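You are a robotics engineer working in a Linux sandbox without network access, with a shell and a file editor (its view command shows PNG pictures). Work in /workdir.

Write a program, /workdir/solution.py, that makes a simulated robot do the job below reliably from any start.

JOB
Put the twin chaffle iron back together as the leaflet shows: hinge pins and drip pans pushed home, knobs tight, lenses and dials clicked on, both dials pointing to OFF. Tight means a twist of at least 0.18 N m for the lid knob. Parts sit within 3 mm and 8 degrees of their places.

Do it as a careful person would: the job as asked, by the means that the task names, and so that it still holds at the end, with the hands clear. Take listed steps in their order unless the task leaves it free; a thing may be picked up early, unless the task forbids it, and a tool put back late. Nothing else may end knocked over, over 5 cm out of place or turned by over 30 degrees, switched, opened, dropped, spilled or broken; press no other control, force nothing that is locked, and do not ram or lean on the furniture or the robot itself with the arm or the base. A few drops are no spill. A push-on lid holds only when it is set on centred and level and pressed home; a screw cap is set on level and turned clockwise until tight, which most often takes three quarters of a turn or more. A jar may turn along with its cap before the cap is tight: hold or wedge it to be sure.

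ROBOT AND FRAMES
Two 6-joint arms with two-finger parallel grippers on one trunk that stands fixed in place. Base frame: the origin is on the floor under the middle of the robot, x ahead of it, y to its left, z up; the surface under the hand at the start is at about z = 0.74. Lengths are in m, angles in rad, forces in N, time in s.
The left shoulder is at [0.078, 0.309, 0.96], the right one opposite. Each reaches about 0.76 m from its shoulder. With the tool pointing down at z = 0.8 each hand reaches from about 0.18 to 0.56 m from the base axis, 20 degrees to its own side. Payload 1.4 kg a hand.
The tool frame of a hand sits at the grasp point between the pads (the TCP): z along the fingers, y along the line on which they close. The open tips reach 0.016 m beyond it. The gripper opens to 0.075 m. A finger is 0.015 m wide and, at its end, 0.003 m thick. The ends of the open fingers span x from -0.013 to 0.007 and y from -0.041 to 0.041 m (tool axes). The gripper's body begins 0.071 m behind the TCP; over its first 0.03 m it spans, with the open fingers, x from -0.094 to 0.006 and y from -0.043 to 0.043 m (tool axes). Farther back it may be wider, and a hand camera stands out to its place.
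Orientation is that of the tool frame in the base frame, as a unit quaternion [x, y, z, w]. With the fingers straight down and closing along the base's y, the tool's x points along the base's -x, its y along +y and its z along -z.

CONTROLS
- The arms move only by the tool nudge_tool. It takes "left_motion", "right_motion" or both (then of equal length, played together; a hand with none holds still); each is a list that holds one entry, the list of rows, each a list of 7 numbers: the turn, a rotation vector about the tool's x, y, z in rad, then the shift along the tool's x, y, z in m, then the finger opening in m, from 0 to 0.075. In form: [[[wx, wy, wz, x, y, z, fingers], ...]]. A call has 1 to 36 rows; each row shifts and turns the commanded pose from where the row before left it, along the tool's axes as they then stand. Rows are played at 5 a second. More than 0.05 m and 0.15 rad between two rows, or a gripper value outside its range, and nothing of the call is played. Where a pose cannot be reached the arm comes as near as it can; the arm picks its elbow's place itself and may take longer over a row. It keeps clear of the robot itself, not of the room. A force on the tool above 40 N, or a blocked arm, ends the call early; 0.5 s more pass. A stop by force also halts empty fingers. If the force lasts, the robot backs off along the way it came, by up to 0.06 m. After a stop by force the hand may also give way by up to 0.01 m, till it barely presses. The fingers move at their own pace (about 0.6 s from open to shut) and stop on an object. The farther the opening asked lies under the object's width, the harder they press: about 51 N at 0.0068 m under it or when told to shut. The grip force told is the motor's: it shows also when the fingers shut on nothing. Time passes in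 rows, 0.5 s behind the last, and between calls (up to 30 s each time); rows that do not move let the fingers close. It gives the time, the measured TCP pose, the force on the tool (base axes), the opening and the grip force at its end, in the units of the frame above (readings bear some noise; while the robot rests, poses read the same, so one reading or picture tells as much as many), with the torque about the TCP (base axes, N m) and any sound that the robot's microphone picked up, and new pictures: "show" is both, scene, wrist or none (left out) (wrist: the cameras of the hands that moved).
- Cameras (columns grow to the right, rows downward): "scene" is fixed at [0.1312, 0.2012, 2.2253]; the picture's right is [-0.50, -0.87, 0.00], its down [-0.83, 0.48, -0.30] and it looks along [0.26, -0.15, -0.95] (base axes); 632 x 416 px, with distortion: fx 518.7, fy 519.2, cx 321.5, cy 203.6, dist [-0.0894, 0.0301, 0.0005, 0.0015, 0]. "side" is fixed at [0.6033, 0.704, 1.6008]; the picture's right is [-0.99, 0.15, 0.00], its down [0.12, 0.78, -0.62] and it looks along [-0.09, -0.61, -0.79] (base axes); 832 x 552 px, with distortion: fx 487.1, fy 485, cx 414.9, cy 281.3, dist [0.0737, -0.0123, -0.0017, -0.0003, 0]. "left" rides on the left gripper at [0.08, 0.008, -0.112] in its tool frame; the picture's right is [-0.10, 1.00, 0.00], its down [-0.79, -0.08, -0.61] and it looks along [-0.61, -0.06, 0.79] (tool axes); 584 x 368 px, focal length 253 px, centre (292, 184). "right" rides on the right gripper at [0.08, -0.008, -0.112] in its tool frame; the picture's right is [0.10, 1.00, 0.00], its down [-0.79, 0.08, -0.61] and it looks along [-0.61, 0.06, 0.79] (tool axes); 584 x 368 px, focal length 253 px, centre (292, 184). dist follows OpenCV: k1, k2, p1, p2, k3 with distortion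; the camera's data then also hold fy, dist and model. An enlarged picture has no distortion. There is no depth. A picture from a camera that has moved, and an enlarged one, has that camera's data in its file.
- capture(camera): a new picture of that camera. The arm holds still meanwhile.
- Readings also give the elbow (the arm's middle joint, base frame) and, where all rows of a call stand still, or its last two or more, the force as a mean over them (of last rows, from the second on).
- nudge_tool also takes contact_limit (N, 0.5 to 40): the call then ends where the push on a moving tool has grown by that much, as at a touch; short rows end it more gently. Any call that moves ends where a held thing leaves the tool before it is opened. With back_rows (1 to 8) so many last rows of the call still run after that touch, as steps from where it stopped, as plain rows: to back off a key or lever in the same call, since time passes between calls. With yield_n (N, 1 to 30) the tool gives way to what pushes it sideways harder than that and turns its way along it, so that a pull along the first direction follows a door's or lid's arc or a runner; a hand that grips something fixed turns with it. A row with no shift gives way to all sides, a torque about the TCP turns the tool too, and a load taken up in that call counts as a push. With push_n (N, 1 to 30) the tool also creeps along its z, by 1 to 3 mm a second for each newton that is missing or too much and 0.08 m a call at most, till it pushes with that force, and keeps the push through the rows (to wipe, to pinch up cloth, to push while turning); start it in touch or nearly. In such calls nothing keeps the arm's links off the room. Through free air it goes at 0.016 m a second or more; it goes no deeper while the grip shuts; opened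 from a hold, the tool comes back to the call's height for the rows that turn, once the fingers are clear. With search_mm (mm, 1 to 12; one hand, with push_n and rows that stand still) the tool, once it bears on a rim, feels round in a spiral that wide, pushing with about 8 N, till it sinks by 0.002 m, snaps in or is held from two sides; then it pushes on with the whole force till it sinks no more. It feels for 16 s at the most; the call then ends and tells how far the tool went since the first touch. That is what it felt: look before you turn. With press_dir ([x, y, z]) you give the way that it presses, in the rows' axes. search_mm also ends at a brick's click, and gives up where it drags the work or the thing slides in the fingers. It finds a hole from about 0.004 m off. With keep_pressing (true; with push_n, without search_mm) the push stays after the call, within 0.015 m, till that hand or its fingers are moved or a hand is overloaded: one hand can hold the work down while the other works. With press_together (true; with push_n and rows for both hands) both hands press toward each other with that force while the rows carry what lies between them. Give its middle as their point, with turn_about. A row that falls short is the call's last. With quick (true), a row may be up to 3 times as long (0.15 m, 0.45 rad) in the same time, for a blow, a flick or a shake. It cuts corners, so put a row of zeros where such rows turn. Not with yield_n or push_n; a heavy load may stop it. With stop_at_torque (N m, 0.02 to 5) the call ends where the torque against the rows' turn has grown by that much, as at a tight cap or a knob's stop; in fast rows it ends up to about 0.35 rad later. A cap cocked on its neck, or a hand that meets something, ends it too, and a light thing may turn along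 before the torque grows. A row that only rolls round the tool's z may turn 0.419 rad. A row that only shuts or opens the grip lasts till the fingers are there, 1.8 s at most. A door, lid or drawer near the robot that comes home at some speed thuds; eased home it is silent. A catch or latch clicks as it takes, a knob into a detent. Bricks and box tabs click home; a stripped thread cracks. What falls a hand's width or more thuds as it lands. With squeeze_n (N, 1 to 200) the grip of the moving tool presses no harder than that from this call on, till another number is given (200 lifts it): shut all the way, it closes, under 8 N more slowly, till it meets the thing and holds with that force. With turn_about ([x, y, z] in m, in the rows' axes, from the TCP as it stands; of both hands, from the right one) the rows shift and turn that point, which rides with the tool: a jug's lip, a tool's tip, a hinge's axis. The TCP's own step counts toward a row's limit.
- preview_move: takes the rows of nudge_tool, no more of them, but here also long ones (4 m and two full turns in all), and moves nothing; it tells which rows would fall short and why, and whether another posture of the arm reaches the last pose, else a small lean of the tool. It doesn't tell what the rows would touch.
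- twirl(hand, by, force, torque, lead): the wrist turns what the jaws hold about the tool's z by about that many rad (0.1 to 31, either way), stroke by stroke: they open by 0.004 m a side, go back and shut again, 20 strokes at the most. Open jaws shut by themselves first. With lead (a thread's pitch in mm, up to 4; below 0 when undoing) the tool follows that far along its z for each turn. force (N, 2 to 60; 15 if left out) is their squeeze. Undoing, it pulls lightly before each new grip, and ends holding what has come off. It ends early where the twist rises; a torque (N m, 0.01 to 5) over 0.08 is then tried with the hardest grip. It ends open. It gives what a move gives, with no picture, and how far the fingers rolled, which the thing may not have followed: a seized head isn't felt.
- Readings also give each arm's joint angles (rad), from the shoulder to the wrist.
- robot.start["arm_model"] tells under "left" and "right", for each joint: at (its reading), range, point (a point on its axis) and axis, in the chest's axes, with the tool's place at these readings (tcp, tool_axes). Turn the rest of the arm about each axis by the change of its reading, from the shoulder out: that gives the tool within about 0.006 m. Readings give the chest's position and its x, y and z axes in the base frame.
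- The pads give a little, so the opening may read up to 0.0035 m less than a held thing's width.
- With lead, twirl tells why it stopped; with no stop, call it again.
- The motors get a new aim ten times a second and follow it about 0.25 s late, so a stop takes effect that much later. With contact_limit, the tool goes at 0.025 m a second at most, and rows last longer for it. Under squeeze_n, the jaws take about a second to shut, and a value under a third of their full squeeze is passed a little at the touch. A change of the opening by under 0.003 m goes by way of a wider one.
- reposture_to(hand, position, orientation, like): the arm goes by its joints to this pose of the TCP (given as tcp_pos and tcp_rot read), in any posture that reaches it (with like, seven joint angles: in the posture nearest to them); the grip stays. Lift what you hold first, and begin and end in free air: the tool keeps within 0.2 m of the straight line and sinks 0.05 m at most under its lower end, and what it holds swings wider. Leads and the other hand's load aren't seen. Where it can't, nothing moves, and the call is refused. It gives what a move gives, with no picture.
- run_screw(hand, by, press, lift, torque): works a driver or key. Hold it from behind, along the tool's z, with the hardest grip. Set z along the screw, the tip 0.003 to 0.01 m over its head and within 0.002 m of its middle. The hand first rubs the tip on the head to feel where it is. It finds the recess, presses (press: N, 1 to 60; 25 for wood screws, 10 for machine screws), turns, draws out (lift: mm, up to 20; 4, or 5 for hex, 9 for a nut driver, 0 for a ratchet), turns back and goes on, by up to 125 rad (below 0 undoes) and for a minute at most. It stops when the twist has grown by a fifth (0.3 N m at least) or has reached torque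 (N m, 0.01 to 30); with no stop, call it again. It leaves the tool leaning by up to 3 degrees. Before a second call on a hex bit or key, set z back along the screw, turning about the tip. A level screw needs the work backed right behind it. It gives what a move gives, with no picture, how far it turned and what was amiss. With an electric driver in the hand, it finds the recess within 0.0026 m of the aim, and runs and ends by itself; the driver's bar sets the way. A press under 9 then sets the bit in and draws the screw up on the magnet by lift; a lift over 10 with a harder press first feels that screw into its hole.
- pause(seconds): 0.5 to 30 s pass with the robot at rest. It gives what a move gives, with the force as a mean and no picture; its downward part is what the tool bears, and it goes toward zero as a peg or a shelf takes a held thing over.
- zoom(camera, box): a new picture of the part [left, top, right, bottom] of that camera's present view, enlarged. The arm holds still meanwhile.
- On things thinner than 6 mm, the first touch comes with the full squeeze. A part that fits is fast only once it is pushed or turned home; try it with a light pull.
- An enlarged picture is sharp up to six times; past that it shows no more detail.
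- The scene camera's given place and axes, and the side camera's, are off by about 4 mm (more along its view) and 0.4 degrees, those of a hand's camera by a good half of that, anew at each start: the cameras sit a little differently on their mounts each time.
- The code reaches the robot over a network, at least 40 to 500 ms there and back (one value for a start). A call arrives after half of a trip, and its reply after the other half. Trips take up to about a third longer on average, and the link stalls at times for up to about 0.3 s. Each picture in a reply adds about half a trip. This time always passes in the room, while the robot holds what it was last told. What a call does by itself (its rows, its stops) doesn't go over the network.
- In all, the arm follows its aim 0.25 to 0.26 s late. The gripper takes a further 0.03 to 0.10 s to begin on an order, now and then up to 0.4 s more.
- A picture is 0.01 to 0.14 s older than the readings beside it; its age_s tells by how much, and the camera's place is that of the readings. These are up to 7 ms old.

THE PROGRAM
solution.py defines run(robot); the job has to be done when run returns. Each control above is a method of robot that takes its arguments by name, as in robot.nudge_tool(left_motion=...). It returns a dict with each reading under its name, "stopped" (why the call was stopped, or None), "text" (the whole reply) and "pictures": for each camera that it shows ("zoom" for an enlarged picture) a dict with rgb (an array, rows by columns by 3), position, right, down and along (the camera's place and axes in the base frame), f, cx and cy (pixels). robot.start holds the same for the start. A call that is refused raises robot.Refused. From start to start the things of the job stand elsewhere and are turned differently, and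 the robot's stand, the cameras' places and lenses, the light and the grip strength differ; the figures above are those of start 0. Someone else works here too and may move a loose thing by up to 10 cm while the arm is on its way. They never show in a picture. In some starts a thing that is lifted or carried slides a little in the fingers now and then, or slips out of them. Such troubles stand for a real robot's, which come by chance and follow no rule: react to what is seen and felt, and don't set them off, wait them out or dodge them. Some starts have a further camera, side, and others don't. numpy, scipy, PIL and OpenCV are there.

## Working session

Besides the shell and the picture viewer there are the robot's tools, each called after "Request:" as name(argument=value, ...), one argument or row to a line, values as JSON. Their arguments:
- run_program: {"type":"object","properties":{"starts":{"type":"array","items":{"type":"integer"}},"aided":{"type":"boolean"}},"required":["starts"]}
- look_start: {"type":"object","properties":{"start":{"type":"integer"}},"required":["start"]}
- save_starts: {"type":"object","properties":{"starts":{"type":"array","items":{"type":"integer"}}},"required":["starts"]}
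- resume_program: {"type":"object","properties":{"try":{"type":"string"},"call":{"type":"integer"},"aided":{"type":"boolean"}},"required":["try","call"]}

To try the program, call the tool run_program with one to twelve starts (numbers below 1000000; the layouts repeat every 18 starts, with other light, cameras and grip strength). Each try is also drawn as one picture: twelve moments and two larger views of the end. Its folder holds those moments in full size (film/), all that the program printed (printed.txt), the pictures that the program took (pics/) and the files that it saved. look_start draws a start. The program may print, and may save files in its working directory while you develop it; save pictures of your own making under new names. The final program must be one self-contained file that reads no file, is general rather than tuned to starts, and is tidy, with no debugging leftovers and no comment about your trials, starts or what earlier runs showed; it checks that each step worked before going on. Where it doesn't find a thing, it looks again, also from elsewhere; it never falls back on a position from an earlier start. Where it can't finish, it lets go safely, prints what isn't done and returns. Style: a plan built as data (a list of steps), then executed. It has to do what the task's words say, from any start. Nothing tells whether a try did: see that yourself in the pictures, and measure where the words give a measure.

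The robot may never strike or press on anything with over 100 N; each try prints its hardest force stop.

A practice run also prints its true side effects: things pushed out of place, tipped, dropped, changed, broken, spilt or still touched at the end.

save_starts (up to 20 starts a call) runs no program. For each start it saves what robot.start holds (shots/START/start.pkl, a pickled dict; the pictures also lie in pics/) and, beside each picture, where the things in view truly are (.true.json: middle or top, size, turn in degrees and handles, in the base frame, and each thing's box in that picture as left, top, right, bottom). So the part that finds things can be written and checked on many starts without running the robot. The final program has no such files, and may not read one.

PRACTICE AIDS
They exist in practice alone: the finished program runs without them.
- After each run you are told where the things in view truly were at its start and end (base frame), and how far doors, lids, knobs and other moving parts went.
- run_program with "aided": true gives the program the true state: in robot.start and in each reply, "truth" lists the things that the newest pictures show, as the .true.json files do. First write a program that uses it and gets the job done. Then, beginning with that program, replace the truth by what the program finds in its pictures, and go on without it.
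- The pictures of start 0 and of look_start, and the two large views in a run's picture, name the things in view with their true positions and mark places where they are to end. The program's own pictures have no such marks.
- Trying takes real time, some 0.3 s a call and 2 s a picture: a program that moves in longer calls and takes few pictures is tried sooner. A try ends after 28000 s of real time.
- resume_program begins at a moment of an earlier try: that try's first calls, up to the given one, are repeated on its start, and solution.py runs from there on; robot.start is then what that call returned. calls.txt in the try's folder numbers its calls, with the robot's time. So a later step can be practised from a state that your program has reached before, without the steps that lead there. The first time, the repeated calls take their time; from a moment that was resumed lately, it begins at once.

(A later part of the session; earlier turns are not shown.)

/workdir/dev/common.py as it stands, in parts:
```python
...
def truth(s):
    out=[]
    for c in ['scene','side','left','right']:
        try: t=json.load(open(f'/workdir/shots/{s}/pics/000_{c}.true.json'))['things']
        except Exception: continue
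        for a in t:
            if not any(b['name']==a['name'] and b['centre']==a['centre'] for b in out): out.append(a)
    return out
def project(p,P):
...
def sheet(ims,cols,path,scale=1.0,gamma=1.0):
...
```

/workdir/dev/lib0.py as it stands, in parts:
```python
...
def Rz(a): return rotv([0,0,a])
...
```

View /workdir/start0/pics/000_side.png

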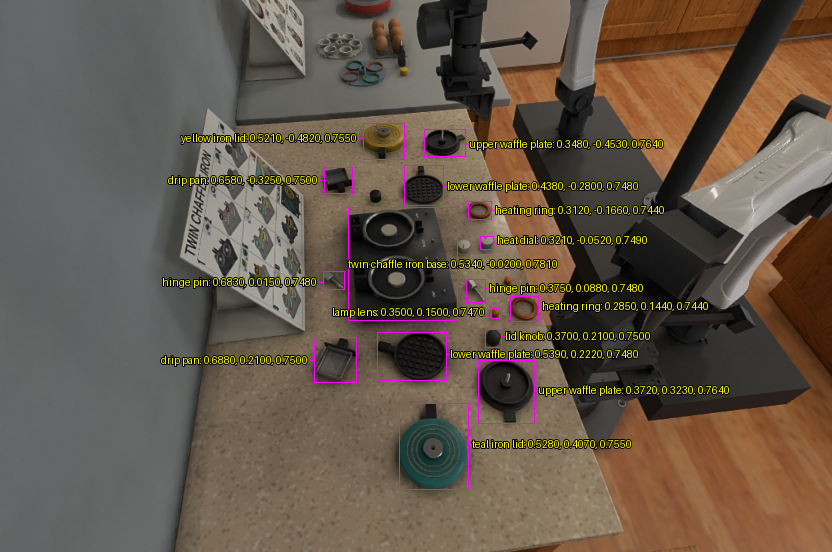

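```bash
cd /workdir; cat dev/e2.py dev/loc0.py dev/fit0.py dev/meas.py; ls pics runs/004_start0 runs/004_start0/pics | head -80
```

```text
def run(robot):
    t0=time.time()
    L=Arm(robot,'left'); Rr=Arm(robot,'right')
    park(L); park(Rr)
    sc=robot.capture(camera='scene')['pictures']['scene']; sd=robot.start['pictures']['side']
    D={'scene':sc,'mosaic':[],'poses':[],'side':[],'szoom':[],'truth':robot.start.get('truth')}
    for x in (0.35,0.65):
        for y in (-0.45,-0.15,0.15,0.45):
            D['mosaic'].append(zoomat(robot,'scene',sc,[x,y,0.74],3)['pictures']['zoom'])
    for t in robot.start['truth']:
        if 'base' in t['name']:
            for dx in (-0.06,0.06):
                for dy in (-0.08,0.08):
                    c=np.array(t['centre'])+[dx,dy,0]
                    D['side'].append(zoomat(robot,'side',sd,c,6)['pictures']['zoom'])
                    D['szoom'].append(zoomat(robot,'scene',sc,c,6)['pictures']['zoom'])
        else: D['side'].append(zoomat(robot,'side',sd,t['centre'],6)['pictures']['zoom'])
    rng=np.random.default_rng(1)
    for A in (L,Rr):
        sg=1 if A.n=='left' else -1
        poses=[]
        while len(poses)<24:
            p=np.array([rng.uniform(0.28,0.66),sg*rng.uniform(-0.12,0.45),rng.uniform(0.85,0.93)])
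            R=ori(A.az(p)+rng.normal()*0.3,rng.uniform(-0.1,0.8),rng.uniform(-1.9,1.9))
            if okq(ik(A.n,p,R),0.1) and low(p,R)>0.86 and ik(A.n,p,R)[2]>0.45: poses.append((p,R))
        for p,R in poses:
            jgo(A,A.cp+[0,0,0.0],A.cR) if 0 else None
            r=jgo(A,p,R,hold=2,show='wrist')
            D['poses'].append((A.n,p,R,r))
            if r['stopped']: print(r['stopped'])
        park(A)
    save('D',D); print('wall',time.time()-t0)
from common import *
from lib0 import *
from scipy.optimize import least_squares
RES=0.001; X1,Y1=0.95,0.70; NX,NY=800,1450
def grid(res=RES):
    xs=X1-(np.arange(NX)+0.5)*res; ys=Y1-(np.arange(NY)+0.5)*res
    X,Y=np.meshgrid(xs,ys,indexing='ij'); return X,Y
GX,GY=grid()
def rect(p,z=0.74,G=None,img=None,off=0.5):
    X,Y=G if G else (GX,GY)
    P=np.stack([X,Y,np.full_like(X,z)],-1)
    uv=project(p,P).astype(np.float32)-off
    dep=(P-p['position'])@p['along']
    H,W=p['rgb'].shape[:2]
    m=(uv[...,0]>0)&(uv[...,0]<W-1)&(uv[...,1]>0)&(uv[...,1]<H-1)&(dep>0.02)
    return cv2.remap(p['rgb'] if img is None else img,uv[...,0],uv[...,1],cv2.INTER_LINEAR),m,uv
def mosaic(pics):
    acc=np.zeros((NX,NY,3)); wt=np.zeros((NX,NY))
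    for p in pics:
        im,m,_=rect(p); w=cv2.distanceTransform(m.astype(np.uint8),cv2.DIST_L2,3)
        acc+=im*w[...,None]; wt+=w
    return (acc/np.maximum(wt,1e-6)[...,None]).astype(np.uint8)
def band(im,m):
    g=np.log(im.astype(np.float32).sum(-1)+30); m=m.astype(np.float32)
    b=lambda s: cv2.GaussianBlur(g*m,(0,0),s)/(cv2.GaussianBlur(m,(0,0),s)+1e-4)
    return np.clip((b(1.0)-b(4))*m,-0.08,0.08)
def tablemask(im):
    f=cv2.GaussianBlur(im,(0,0),1).astype(np.float32)+1
    r=f[...,0]/f[...,1]; b=f[...,2]/f[...,1]
    return (r>0.98)&(r<1.4)&(b<0.93)&(b>0.55)&(f[...,1]>55)
def camof(p,x):
    q=dict(p); R=rotv(x[3:])
    q['position']=p['position']+x[:3]
    for k in ('right','down','along'): q[k]=R@p[k]
    return q
def localize(p,M,Mm,verbose=False):
    q=p; x=np.zeros(6)
    for it,(S,h) in enumerate([(36,18),(8,14),(3,12)]):
        im,m,uv=rect(q)
        d=np.hypot(GX-q['position'][0],GY-q['position'][1]); hh=q['position'][2]-0.74
        m&=tablemask(im)&(d<3.0*hh)&(d<0.4)
        m=cv2.erode(m.astype(np.uint8),np.ones((5,5),np.uint8))>0
        B=band(im,m)
        cov=cv2.blur(m.astype(np.float32),(2*h+1,2*h+1))
        P=[];U=[];C=[]
        for i in range(S+h,NX-S-h-1,h):
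            for j in range(S+h,NY-S-h-1,h):
                if cov[i,j]<0.8: continue
                r=cv2.matchTemplate(M[i-h-S:i+h+S+1,j-h-S:j+h+S+1],B[i-h:i+h+1,j-h:j+h+1],cv2.TM_CCOEFF_NORMED)
                _,c,_,(a,b)=cv2.minMaxLoc(r)
                if c<(0.3 if it==0 else 0.5) or min(a,b)==0 or max(a,b)==2*S: continue
                db=0.5*(r[b-1,a]-r[b+1,a])/(r[b-1,a]-2*c+r[b+1,a]-1e-9); da=0.5*(r[b,a-1]-r[b,a+1])/(r[b,a-1]-2*c+r[b,a+1]-1e-9)
                P.append([GX[i,j]-(b+db-S)*RES,GY[i,j]-(a+da-S)*RES,0.74]); U.append(uv[i,j]+0.5); C.append(c)
        if len(P)<8: return None
        P=np.array(P);U=np.array(U,float)
        ray=np.c_[(U[:,0]-p['cx'])/p['f'],(U[:,1]-p['cy'])/p['f'],np.ones(len(U))]@np.array([p['right'],p['down'],p['along']])
        def res(x,k=slice(None)):
            r=ray[k]@rotv(x[3:]).T; o=p['position']+x[:3]
            return ((o+r*((0.74-o[2])/r[:,2:]))-P[k])[:,:2]*1e3
        if it==0:
            A=res(x)+P[:,:2]*1e3
            Hm,inl=cv2.findHomography(A,P[:,:2]*1e3,cv2.RANSAC,2.5)
            if Hm is None: return None
            k=inl.ravel()>0
        else: k=np.linalg.norm(res(x),axis=1)<S
        if k.sum()<6: return None
        sol=least_squares(lambda x:np.r_[res(x,k).ravel(),x[:3]*20,x[3:]*2],x,loss='soft_l1',f_scale=0.4,x_scale=[1e-3]*3+[1e-2]*3); x=sol.x
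        e=np.linalg.norm(res(x),axis=1); q=camof(p,x)
        if verbose: print(it,len(P),k.sum(),np.median(e[k]),np.median(C))
    sd=np.sqrt(np.diag(np.linalg.inv(sol.jac.T@sol.jac)))*np.median(e[k])
    return x,int((e<1).sum()),np.median(e[k]),sd
if __name__=='__main__':
  for run in ('004_start0','004_start4'):
    D=pickle.load(open(f'../runs/{run}/D.pkl','rb'))
    Mi=mosaic(D['mosaic']); Image.fromarray(Mi).save(f'/tmp/mos_{run}.png')
    Mm=cv2.erode(tablemask(Mi).astype(np.uint8),np.ones((5,5),np.uint8))>0; M=band(Mi,Mm)
    out=[]
    for n,p,R,r in D['poses']:
        t0=time.time(); o=localize(r['pictures'][n],M,Mm)
        out.append(o)
        if run=='004_start0':
          if o is None: print(n,None)
          else: print(n,joints(r,n).round(1),(o[0][:3]*1e3).round(1),np.degrees(o[0][3:]).round(1),o[1],o[2].round(2),(o[3][:3].max()*1e3).round(2),np.degrees(o[3][3:].max()).round(2),round(time.time()-t0,2))
    pickle.dump(out,open(f'/tmp/loc_{run}.pkl','wb'))
from common import *
from lib0 import *
from scipy.optimize import least_squares
def chain(side,q):
    sg=1 if side=='left' else -1; P=[];X=[]
    p=np.array([0.06,0.3*sg,0.96]); P.append(p); X.append([0,0,-sg])
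    A=Rz(-sg*q[0]); p=p+A@[0.02,0,0]; P.append(p); X.append(A[:,1])
    A=A@Ry(q[1]); p=p+A@[0,0,0.264]; P.append(p); X.append(A[:,1])
    A=A@Ry(q[2]); p=p+A@[-0.06,0,0.245]; P.append(p); X.append(A[:,1])
    A=A@Ry(q[3]); p=p+A@[0,0,0.074]; P.append(p); X.append(-sg*A[:,0])
    A=A@Rx(-sg*(q[4]-np.pi/2)); P.append(p); X.append(-sg*A[:,2]); A=A@Rz(-sg*q[5])
    return np.array(P),np.array(X,float),p+A@[0.044,0,0.1663],A
def grav(side,q):
    P,X,p,A=chain(side,q)
    coms=[((P[1]+P[2])/2,1.3,1),((P[2]+P[3])/2,1.0,2),((P[3]+P[4])/2,0.45,3),(P[4]+A[:,2]*0.02,0.4,4),(P[4]+A[:,2]*0.08+A[:,0]*0.005,0.65,5)]
    t=np.zeros(6)
    for c,m,k in coms:
        for j in range(k+1): t[j]+=np.cross(c-P[j],[0,0,-9.81*m])@X[j]
    return t
for run in ('004_start0','004_start4'):
    D=pickle.load(open(f'../runs/{run}/D.pkl','rb')); out=pickle.load(open(f'/tmp/loc_{run}.pkl','rb'))
    for side in ('left','right'):
        rows=[]; prev=None
        for (n,p,R,r),o in zip(D['poses'],out):
            if n!=side: continue
            q=joints(r,n); dq=np.zeros(6) if prev is None else np.sign(q-prev); prev=q
            if o is None: continue
            pic=r['pictures'][n]; P,X,pt,A=chain(n,q)
            c=pic['position']; J=np.vstack([np.cross(X,c-P).T,X.T])
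            sk=lambda v:np.array([[0,-v[2],v[1]],[v[2],0,-v[0]],[-v[1],v[0],0]])
            M=np.zeros((6,6)); M[:3,:3]=A; M[3:,3:]=A
            B=np.eye(6); B[:3,3:]=-sk(c-[0.5,0,0.74])
            g=grav(n,q)
            rows.append(dict(off=J,grav=(J*g)[:,1:5],sgn=(J*np.sign(g))[:,4:],mount=M,base=B,back=J*dq,q=(J*(q-[0,.4,1.6,.7,1.57,0])),y=o[0]))
        W=np.array([1e3]*3+[200]*3)
        for keys in (['off','mount','base'],['off','mount','base','grav'],['off','mount','base','grav','back'],['off','mount','base','grav','sgn'],['off','mount','base','grav','q'],['off','mount','base','grav','back','q','sgn']):
            A=np.vstack([np.hstack([r[k] for k in keys])*W[:,None] for r in rows]); y=np.concatenate([r['y']*W for r in rows])
            pri=np.concatenate([{'off':[0.03]*6,'mount':[0.002]*3+[0.004]*3,'base':[0.005]*3+[0.005]*3,'grav':[0.01]*4,'back':[0.01]*6,'q':[0.02]*6,'sgn':[0.01]*2}[k] for k in keys])
            x=np.linalg.lstsq(np.vstack([A,np.diag(0.4/pri)]),np.r_[y,np.zeros(len(pri))],rcond=None)[0]
            e=(y-A@x).reshape(-1,6)/W
            print(run,side,keys[3:],'rms mm',(e[:,:3].std(0)*1e3).round(2),'deg',np.degrees(e[:,3:].std(0)).round(2))
        i=0
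        for k in keys:
            m=rows[0][k].shape[1]; print('    ',k,(x[i:i+m]*1e3).round(1)); i+=m
from common import *
from lib0 import *
def planeview(pics,O,ex,ey,xr,yr,res,gamma=0.55,step=10):
    xs=np.arange(xr[0],xr[1],res); ys=np.arange(yr[1],yr[0],-res)
    X,Y=np.meshgrid(xs,ys); P=O+X[...,None]*1e-3*ex+Y[...,None]*1e-3*ey
    out=np.zeros(X.shape+(3,),np.uint8)
    for p in pics:
        uv=project(p,P).astype(np.float32)-0.5; H,W=p['rgb'].shape[:2]
        m=(uv[...,0]>1)&(uv[...,0]<W-2)&(uv[...,1]>1)&(uv[...,1]<H-2)
        out[m]=cv2.remap(p['rgb'],uv[...,0],uv[...,1],cv2.INTER_CUBIC)[m]
    out=(255*(out/255.)**gamma).astype(np.uint8); o=out.copy()
    for x in range(int(np.ceil(xr[0]/step))*step,xr[1],step):
        u=int(round((x-xr[0])/res)); cv2.line(o,(u,0),(u,o.shape[0]),(0,255,0),1)
    for y in range(int(np.ceil(yr[0]/step))*step,yr[1],step):
        v=int(round((yr[1]-y)/res)); cv2.line(o,(0,v),(o.shape[1],v),(0,255,0),1)
    out=cv2.addWeighted(out,0.85,o,0.15,0)
    for x in range(int(np.ceil(xr[0]/step/2))*step*2,xr[1],step*2): cv2.putText(out,str(x),(int((x-xr[0])/res)-8,12),0,0.4,(0,0,255),1)
    for y in range(int(np.ceil(yr[0]/step/2))*step*2,yr[1],step*2): cv2.putText(out,str(y),(0,int((yr[1]-y)/res)+4),0,0.4,(0,0,255),1)
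    return out
if __name__=='__main__':
    D=pickle.load(open('../runs/004_start4/D.pkl','rb'))
    print(D['scene']['position'])
    t=D['truth'][0]; y=np.radians(t['yaw']); O=np.array(t['centre']); O[2]=0.762
    im=planeview(D['szoom'],O,Rz(y)[:,0],Rz(y)[:,1],(-170,170),(-130,130),0.25)
    Image.fromarray(im).save('/tmp/a.png')
pics:

runs/004_start0:
D.pkl
calls.txt
film
film.png
pics
printed.txt
solution.py

runs/004_start0/pics:
000_left.json
000_left.png
000_right.json
000_right.png
000_scene.json
000_scene.png
000_side.json
000_side.png
004_scene.json
004_scene.png
005_zoom.json
005_zoom.png
006_zoom.json
006_zoom.png
007_zoom.json
007_zoom.png
008_zoom.json
008_zoom.png
009_zoom.json
009_zoom.png
010_zoom.json
010_zoom.png
011_zoom.json
011_zoom.png
012_zoom.json
012_zoom.png
013_zoom.json
013_zoom.png
014_zoom.json
014_zoom.png
015_zoom.json
015_zoom.png
016_zoom.json
016_zoom.png
017_zoom.json
017_zoom.png
018_zoom.json
018_zoom.png
019_zoom.json
019_zoom.png
020_zoom.json
020_zoom.png
021_zoom.json
021_zoom.png
022_zoom.json
022_zoom.png
024_zoom.json
024_zoom.png
025_zoom.json
025_zoom.png
026_zoom.json
026_zoom.png
027_zoom.json
027_zoom.png
028_zoom.json
028_zoom.png
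029_zoom.json
029_zoom.png
030_zoom.json
030_zoom.png
031_zoom.json
031_zoom.png
032_zoom.json
032_zoom.png
033_zoom.json
033_zoom.png
034_zoom.json
034_zoom.png
```

```bash
cd /workdir/dev; cat > v.py <<'E'
from common import *
D=pickle.load(open('../runs/004_start0/D.pkl','rb'))
for t in D['truth']: print(t['name'],t['centre'],t['size'],t['yaw'])
ims=[p['rgb'] for p in D['side']]
sheet(ims[:4],2,'/tmp/a.png',1.0,0.55)
def crop(i): return i[76:476,216:616]
sheet([crop(i) for i in ims[4:]],4,'/tmp/b.png',1.0,0.55)
E
python v.py; ls ../runs/00[2356]*/ | head -120
```

```text
twin chaffle iron base [0.534, -0.02, 0.781] [0.296, 0.212, 0.082] -90.0
heating ring [0.285, 0.144, 0.744] [0.058, 0.058, 0.009] 142.0
lower waffle plate [0.539, 0.222, 0.748] [0.104, 0.14, 0.017] 67.0
upper waffle plate [0.372, 0.323, 0.764] [0.104, 0.124, 0.048] -7.0
teal iron lid [0.528, 0.407, 0.755] [0.118, 0.145, 0.031] 173.0
hinge pin [0.375, 0.088, 0.748] [0.062, 0.018, 0.016] 110.0
drip pan [0.688, 0.21, 0.75] [0.066, 0.084, 0.02] -26.0
heating ring [0.312, -0.166, 0.744] [0.058, 0.058, 0.009] 93.0
lower waffle plate [0.438, -0.28, 0.748] [0.104, 0.14, 0.017] -4.0
upper waffle plate [0.348, -0.453, 0.764] [0.104, 0.124, 0.048] 109.0
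yellow iron lid [0.521, -0.482, 0.755] [0.118, 0.145, 0.031] -10.0
hinge pin [0.683, 0.015, 0.748] [0.062, 0.018, 0.016] 127.0
drip pan [0.658, -0.325, 0.75] [0.066, 0.084, 0.02] -169.0
lid knob [0.37, 0.21, 0.75] [0.03, 0.03, 0.02] 142.0
heat dial [0.321, -0.052, 0.749] [0.03, 0.03, 0.018] -154.0
lamp lens [0.35, 0.15, 0.747] [0.016, 0.016, 0.014] -93.0
../runs/002_start0/:
base_side.png
base_top.png
calls.txt
film
film.png
leaf_a.png
leaf_all.png
leaf_b.png
leaf_c.png
leaf_d.png
leaf_side.png
lid_side.png
pan_side.png
pics
printed.txt
small_side.png
solution.py

../runs/003_start0/:
a.pkl
a.png
calls.txt
film
film.png
pics
printed.txt
solution.py

../runs/005_start0/:
calls.txt
film
film.png
pics
printed.txt
solution.py

../runs/005_start1/:
calls.txt
cam.pkl
cam.png
film
film.png
pics
printed.txt
solution.py

../runs/005_start2/:
calls.txt
film
film.png
pics
printed.txt
solution.py

../runs/005_start3/:
calls.txt
film
film.png
pics
printed.txt
solution.py

../runs/006_start0/:
F.pkl
calls.txt
film
film.png
pics
printed.txt
solution.py

../runs/006_start1/:
calls.txt
film
film.png
pics
printed.txt
solution.py

../runs/006_start2/:
calls.txt
film
film.png
fr.pkl
pics
printed.txt
solution.py
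```

View /tmp/a.png

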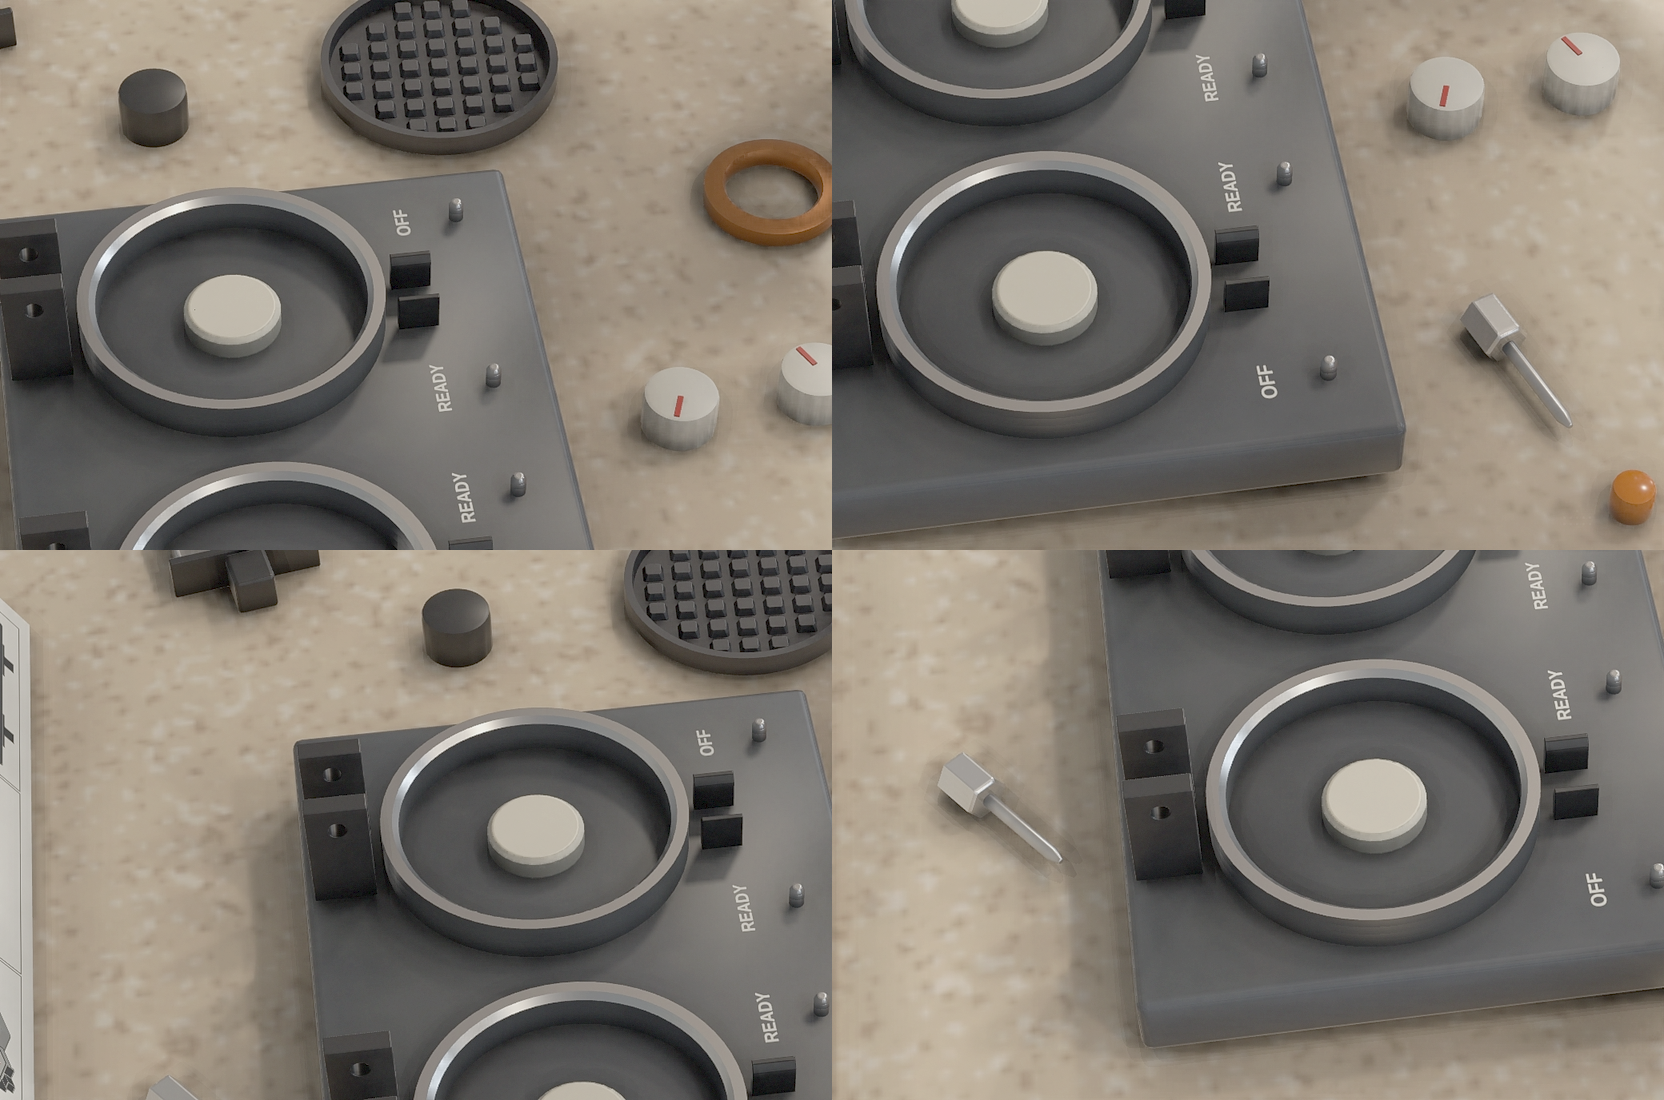

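View /tmp/b.png

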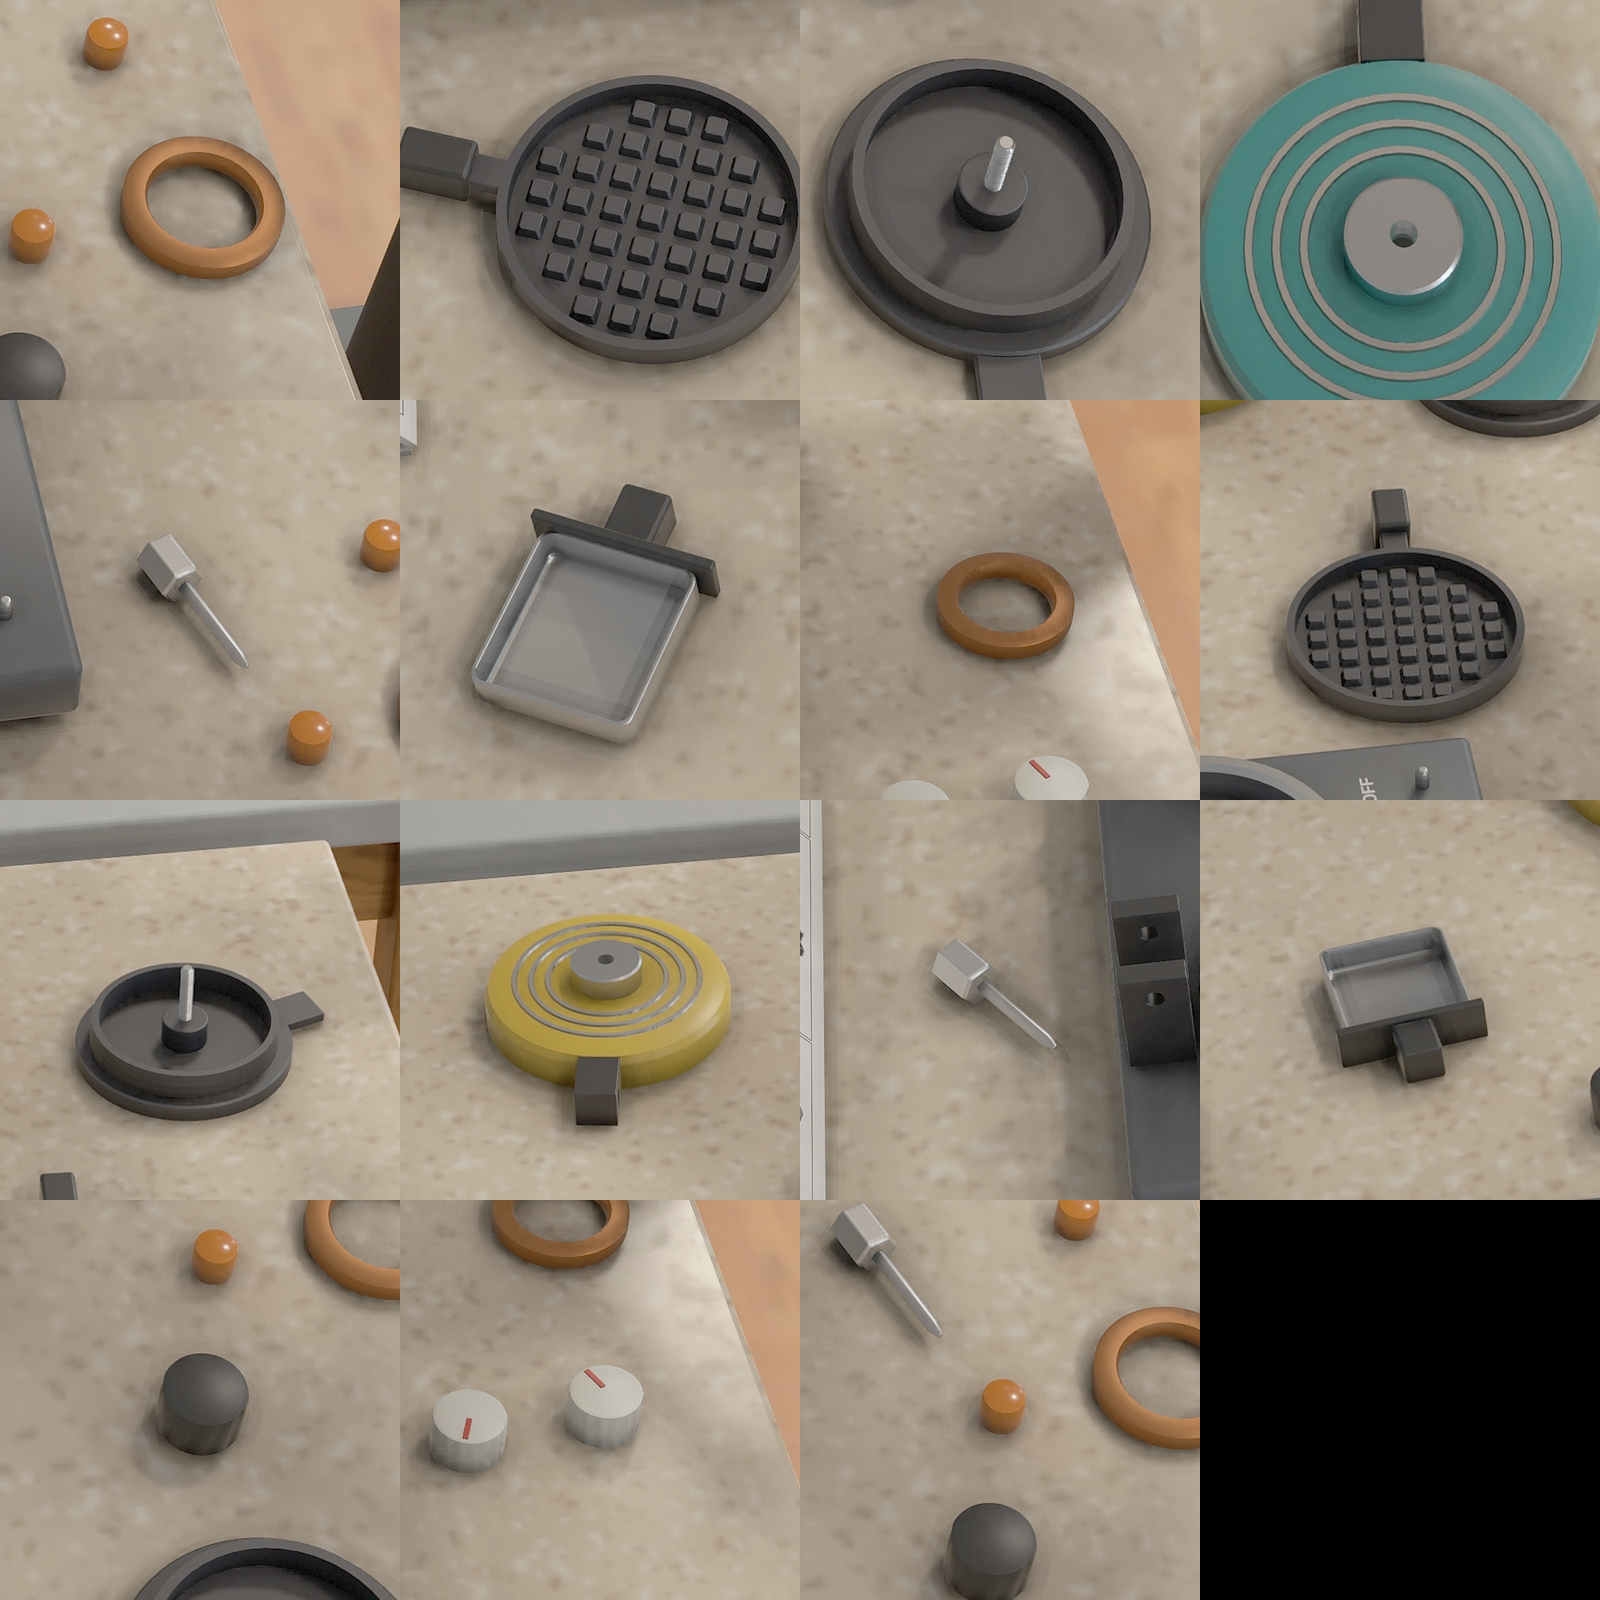

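```bash
cd /workdir/dev; python -c "
from common import *
ims=[np.array(Image.open(f'../runs/002_start0/leaf_{k}.png').convert('RGB')) for k in 'abcd']
print(ims[0].shape)
sheet(ims,2,'/tmp/a.png',1.3)"
```

```text
(415, 632, 3)
```

View /tmp/a.png

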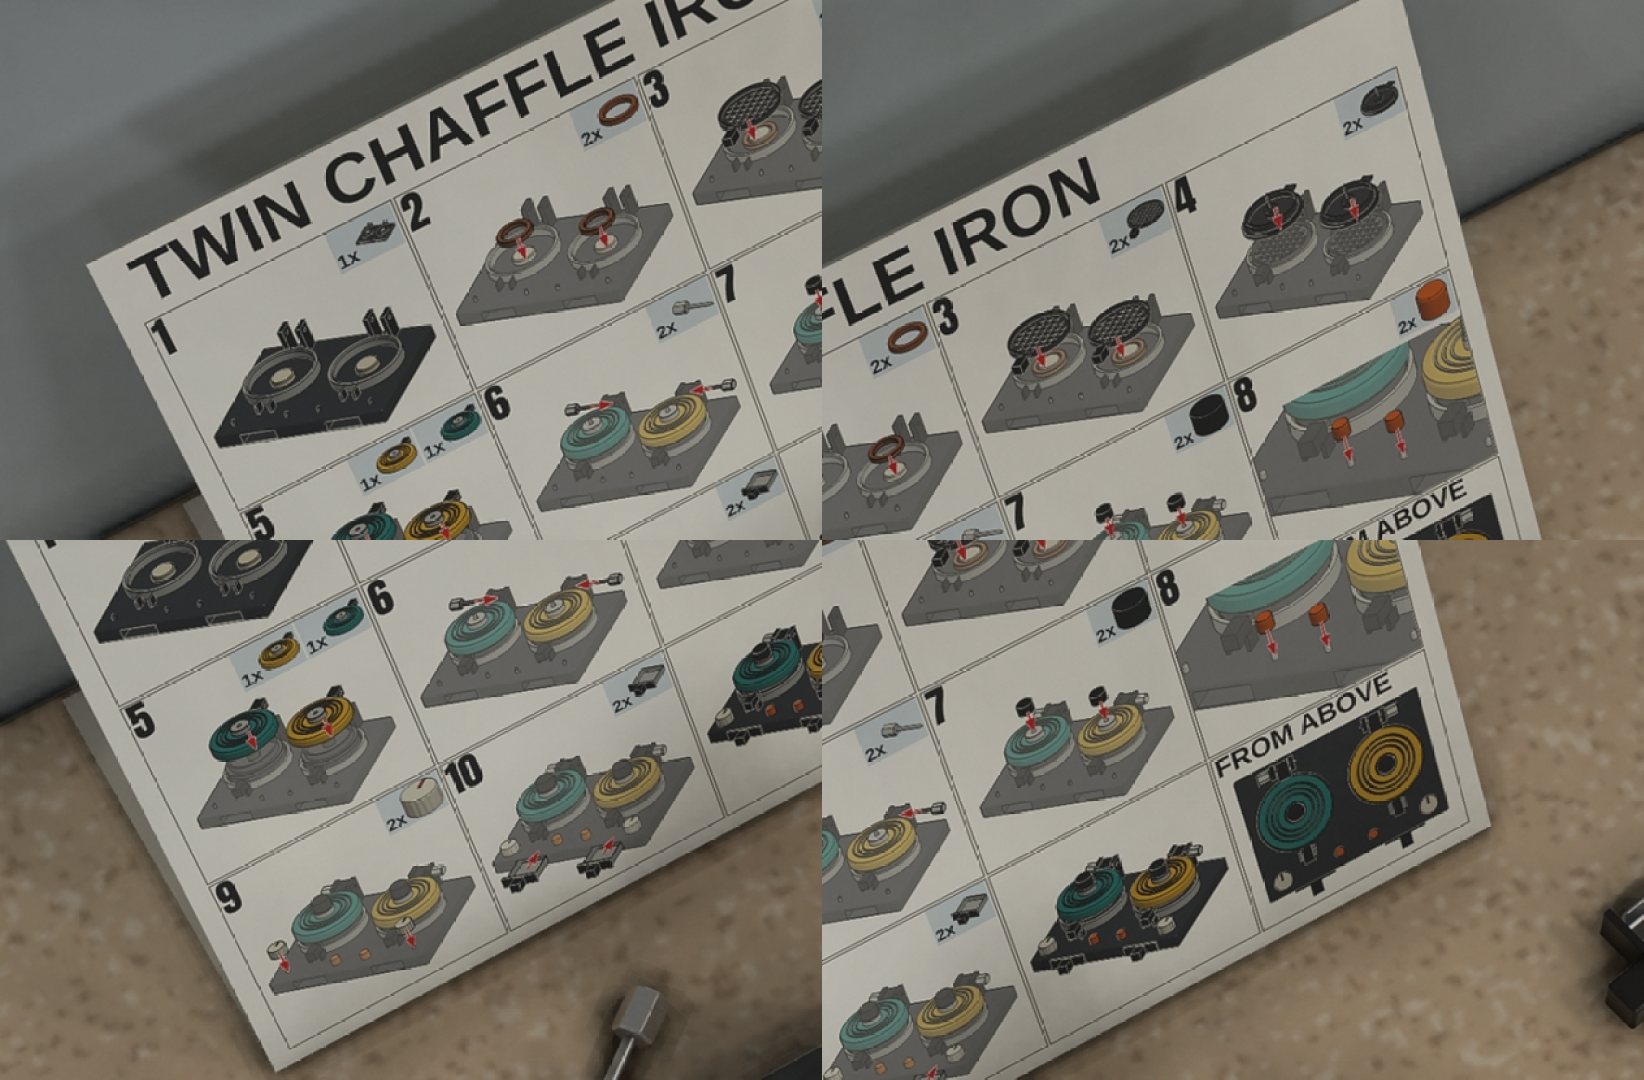

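```bash
cd /workdir/dev; cat > v.py <<'E'
from common import *
from lib0 import *
ims=[]
for run in ('004_start0','004_start4'):
    D=pickle.load(open(f'../runs/{run}/D.pkl','rb'))
    t=D['truth'][0]; c=np.array(t['centre']); R=Rz(np.radians(t['yaw']))
    f=c+R@[0,-0.106,-0.03]
    sc=[]
    for i,(n,p,Rr,r) in enumerate(D['poses']):
        pic=r['pictures'][n]; uv=project(pic,f); d=f-pic['position']
        if d@pic['along']>0 and 60<uv[0]<520 and 20<uv[1]<200: sc.append(((d@R[:,1])/np.linalg.norm(d)**2,i))
    sc.sort(reverse=True); print(sc[:4])
    for _,i in sc[:2]:
        n,p,Rr,r=D['poses'][i]; ims.append(r['pictures'][n]['rgb'])
    print({k:v for k,v in r['pictures'][n].items() if k!='rgb'})
sheet([cv2.resize(i,None,fx=1.45,fy=1.45,interpolation=cv2.INTER_CUBIC) for i in ims],2,'/tmp/a.png',1,0.55)
for s in range(18):
    t=truth(s)[0]; print(s,t['centre'],t['yaw'],end=' | ')
E
python v.py
```

```text
[(np.float64(1.903832805519461), 16), (np.float64(1.480360741765639), 20), (np.float64(1.126459881882635), 10), (np.float64(1.0453552416561878), 36)]
{'position': array([ 0.301 , -0.0713,  1.0099]), 'right': array([-0.5587,  0.7122, -0.4251]), 'down': array([0.4978, 0.6978, 0.515 ]), 'along': array([ 0.6634,  0.0761, -0.7444]), 'f': 253.0, 'cx': 292.0, 'cy': 184.0, 'age_s': 0.124}
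[(np.float64(1.8371404668551607), 8), (np.float64(1.7370042811930384), 0), (np.float64(1.5880626447268158), 12), (np.float64(0.9991126647997298), 10)]
{'position': array([0.4732, 0.164 , 0.9507]), 'right': array([0.4299, 0.8946, 0.122 ]), 'down': array([ 0.2554, -0.2501,  0.9339]), 'along': array([ 0.866 , -0.3704, -0.336 ]), 'f': 253.0, 'cx': 292.0, 'cy': 184.0, 'age_s': 0.045}
0 [0.534, -0.02, 0.781] -90.0 | 1 [0.596, -0.064, 0.781] -86.0 | 2 [0.523, -0.08, 0.781] -93.0 | 3 [0.579, 0.024, 0.781] 0.0 | 4 [0.579, -0.065, 0.781] 177.0 | 5 [0.56, -0.006, 0.781] -89.0 | 6 [0.529, -0.057, 0.781] -91.0 | 7 [0.534, -0.122, 0.781] -90.0 | 8 [0.471, -0.171, 0.781] -176.0 | 9 [0.526, -0.011, 0.781] -91.0 | 10 [0.534, -0.12, 0.781] -90.0 | 11 [0.534, -0.02, 0.781] -90.0 | 12 [0.534, -0.02, 0.781] -90.0 | 13 [0.527, 0.068, 0.781] -89.0 | 14 [0.577, -0.172, 0.781] 4.0 | 15 [0.533, 0.016, 0.781] -92.0 | 16 [0.55, -0.011, 0.781] -90.0 | 17 [0.534, -0.07, 0.781] -90.0 | 
```

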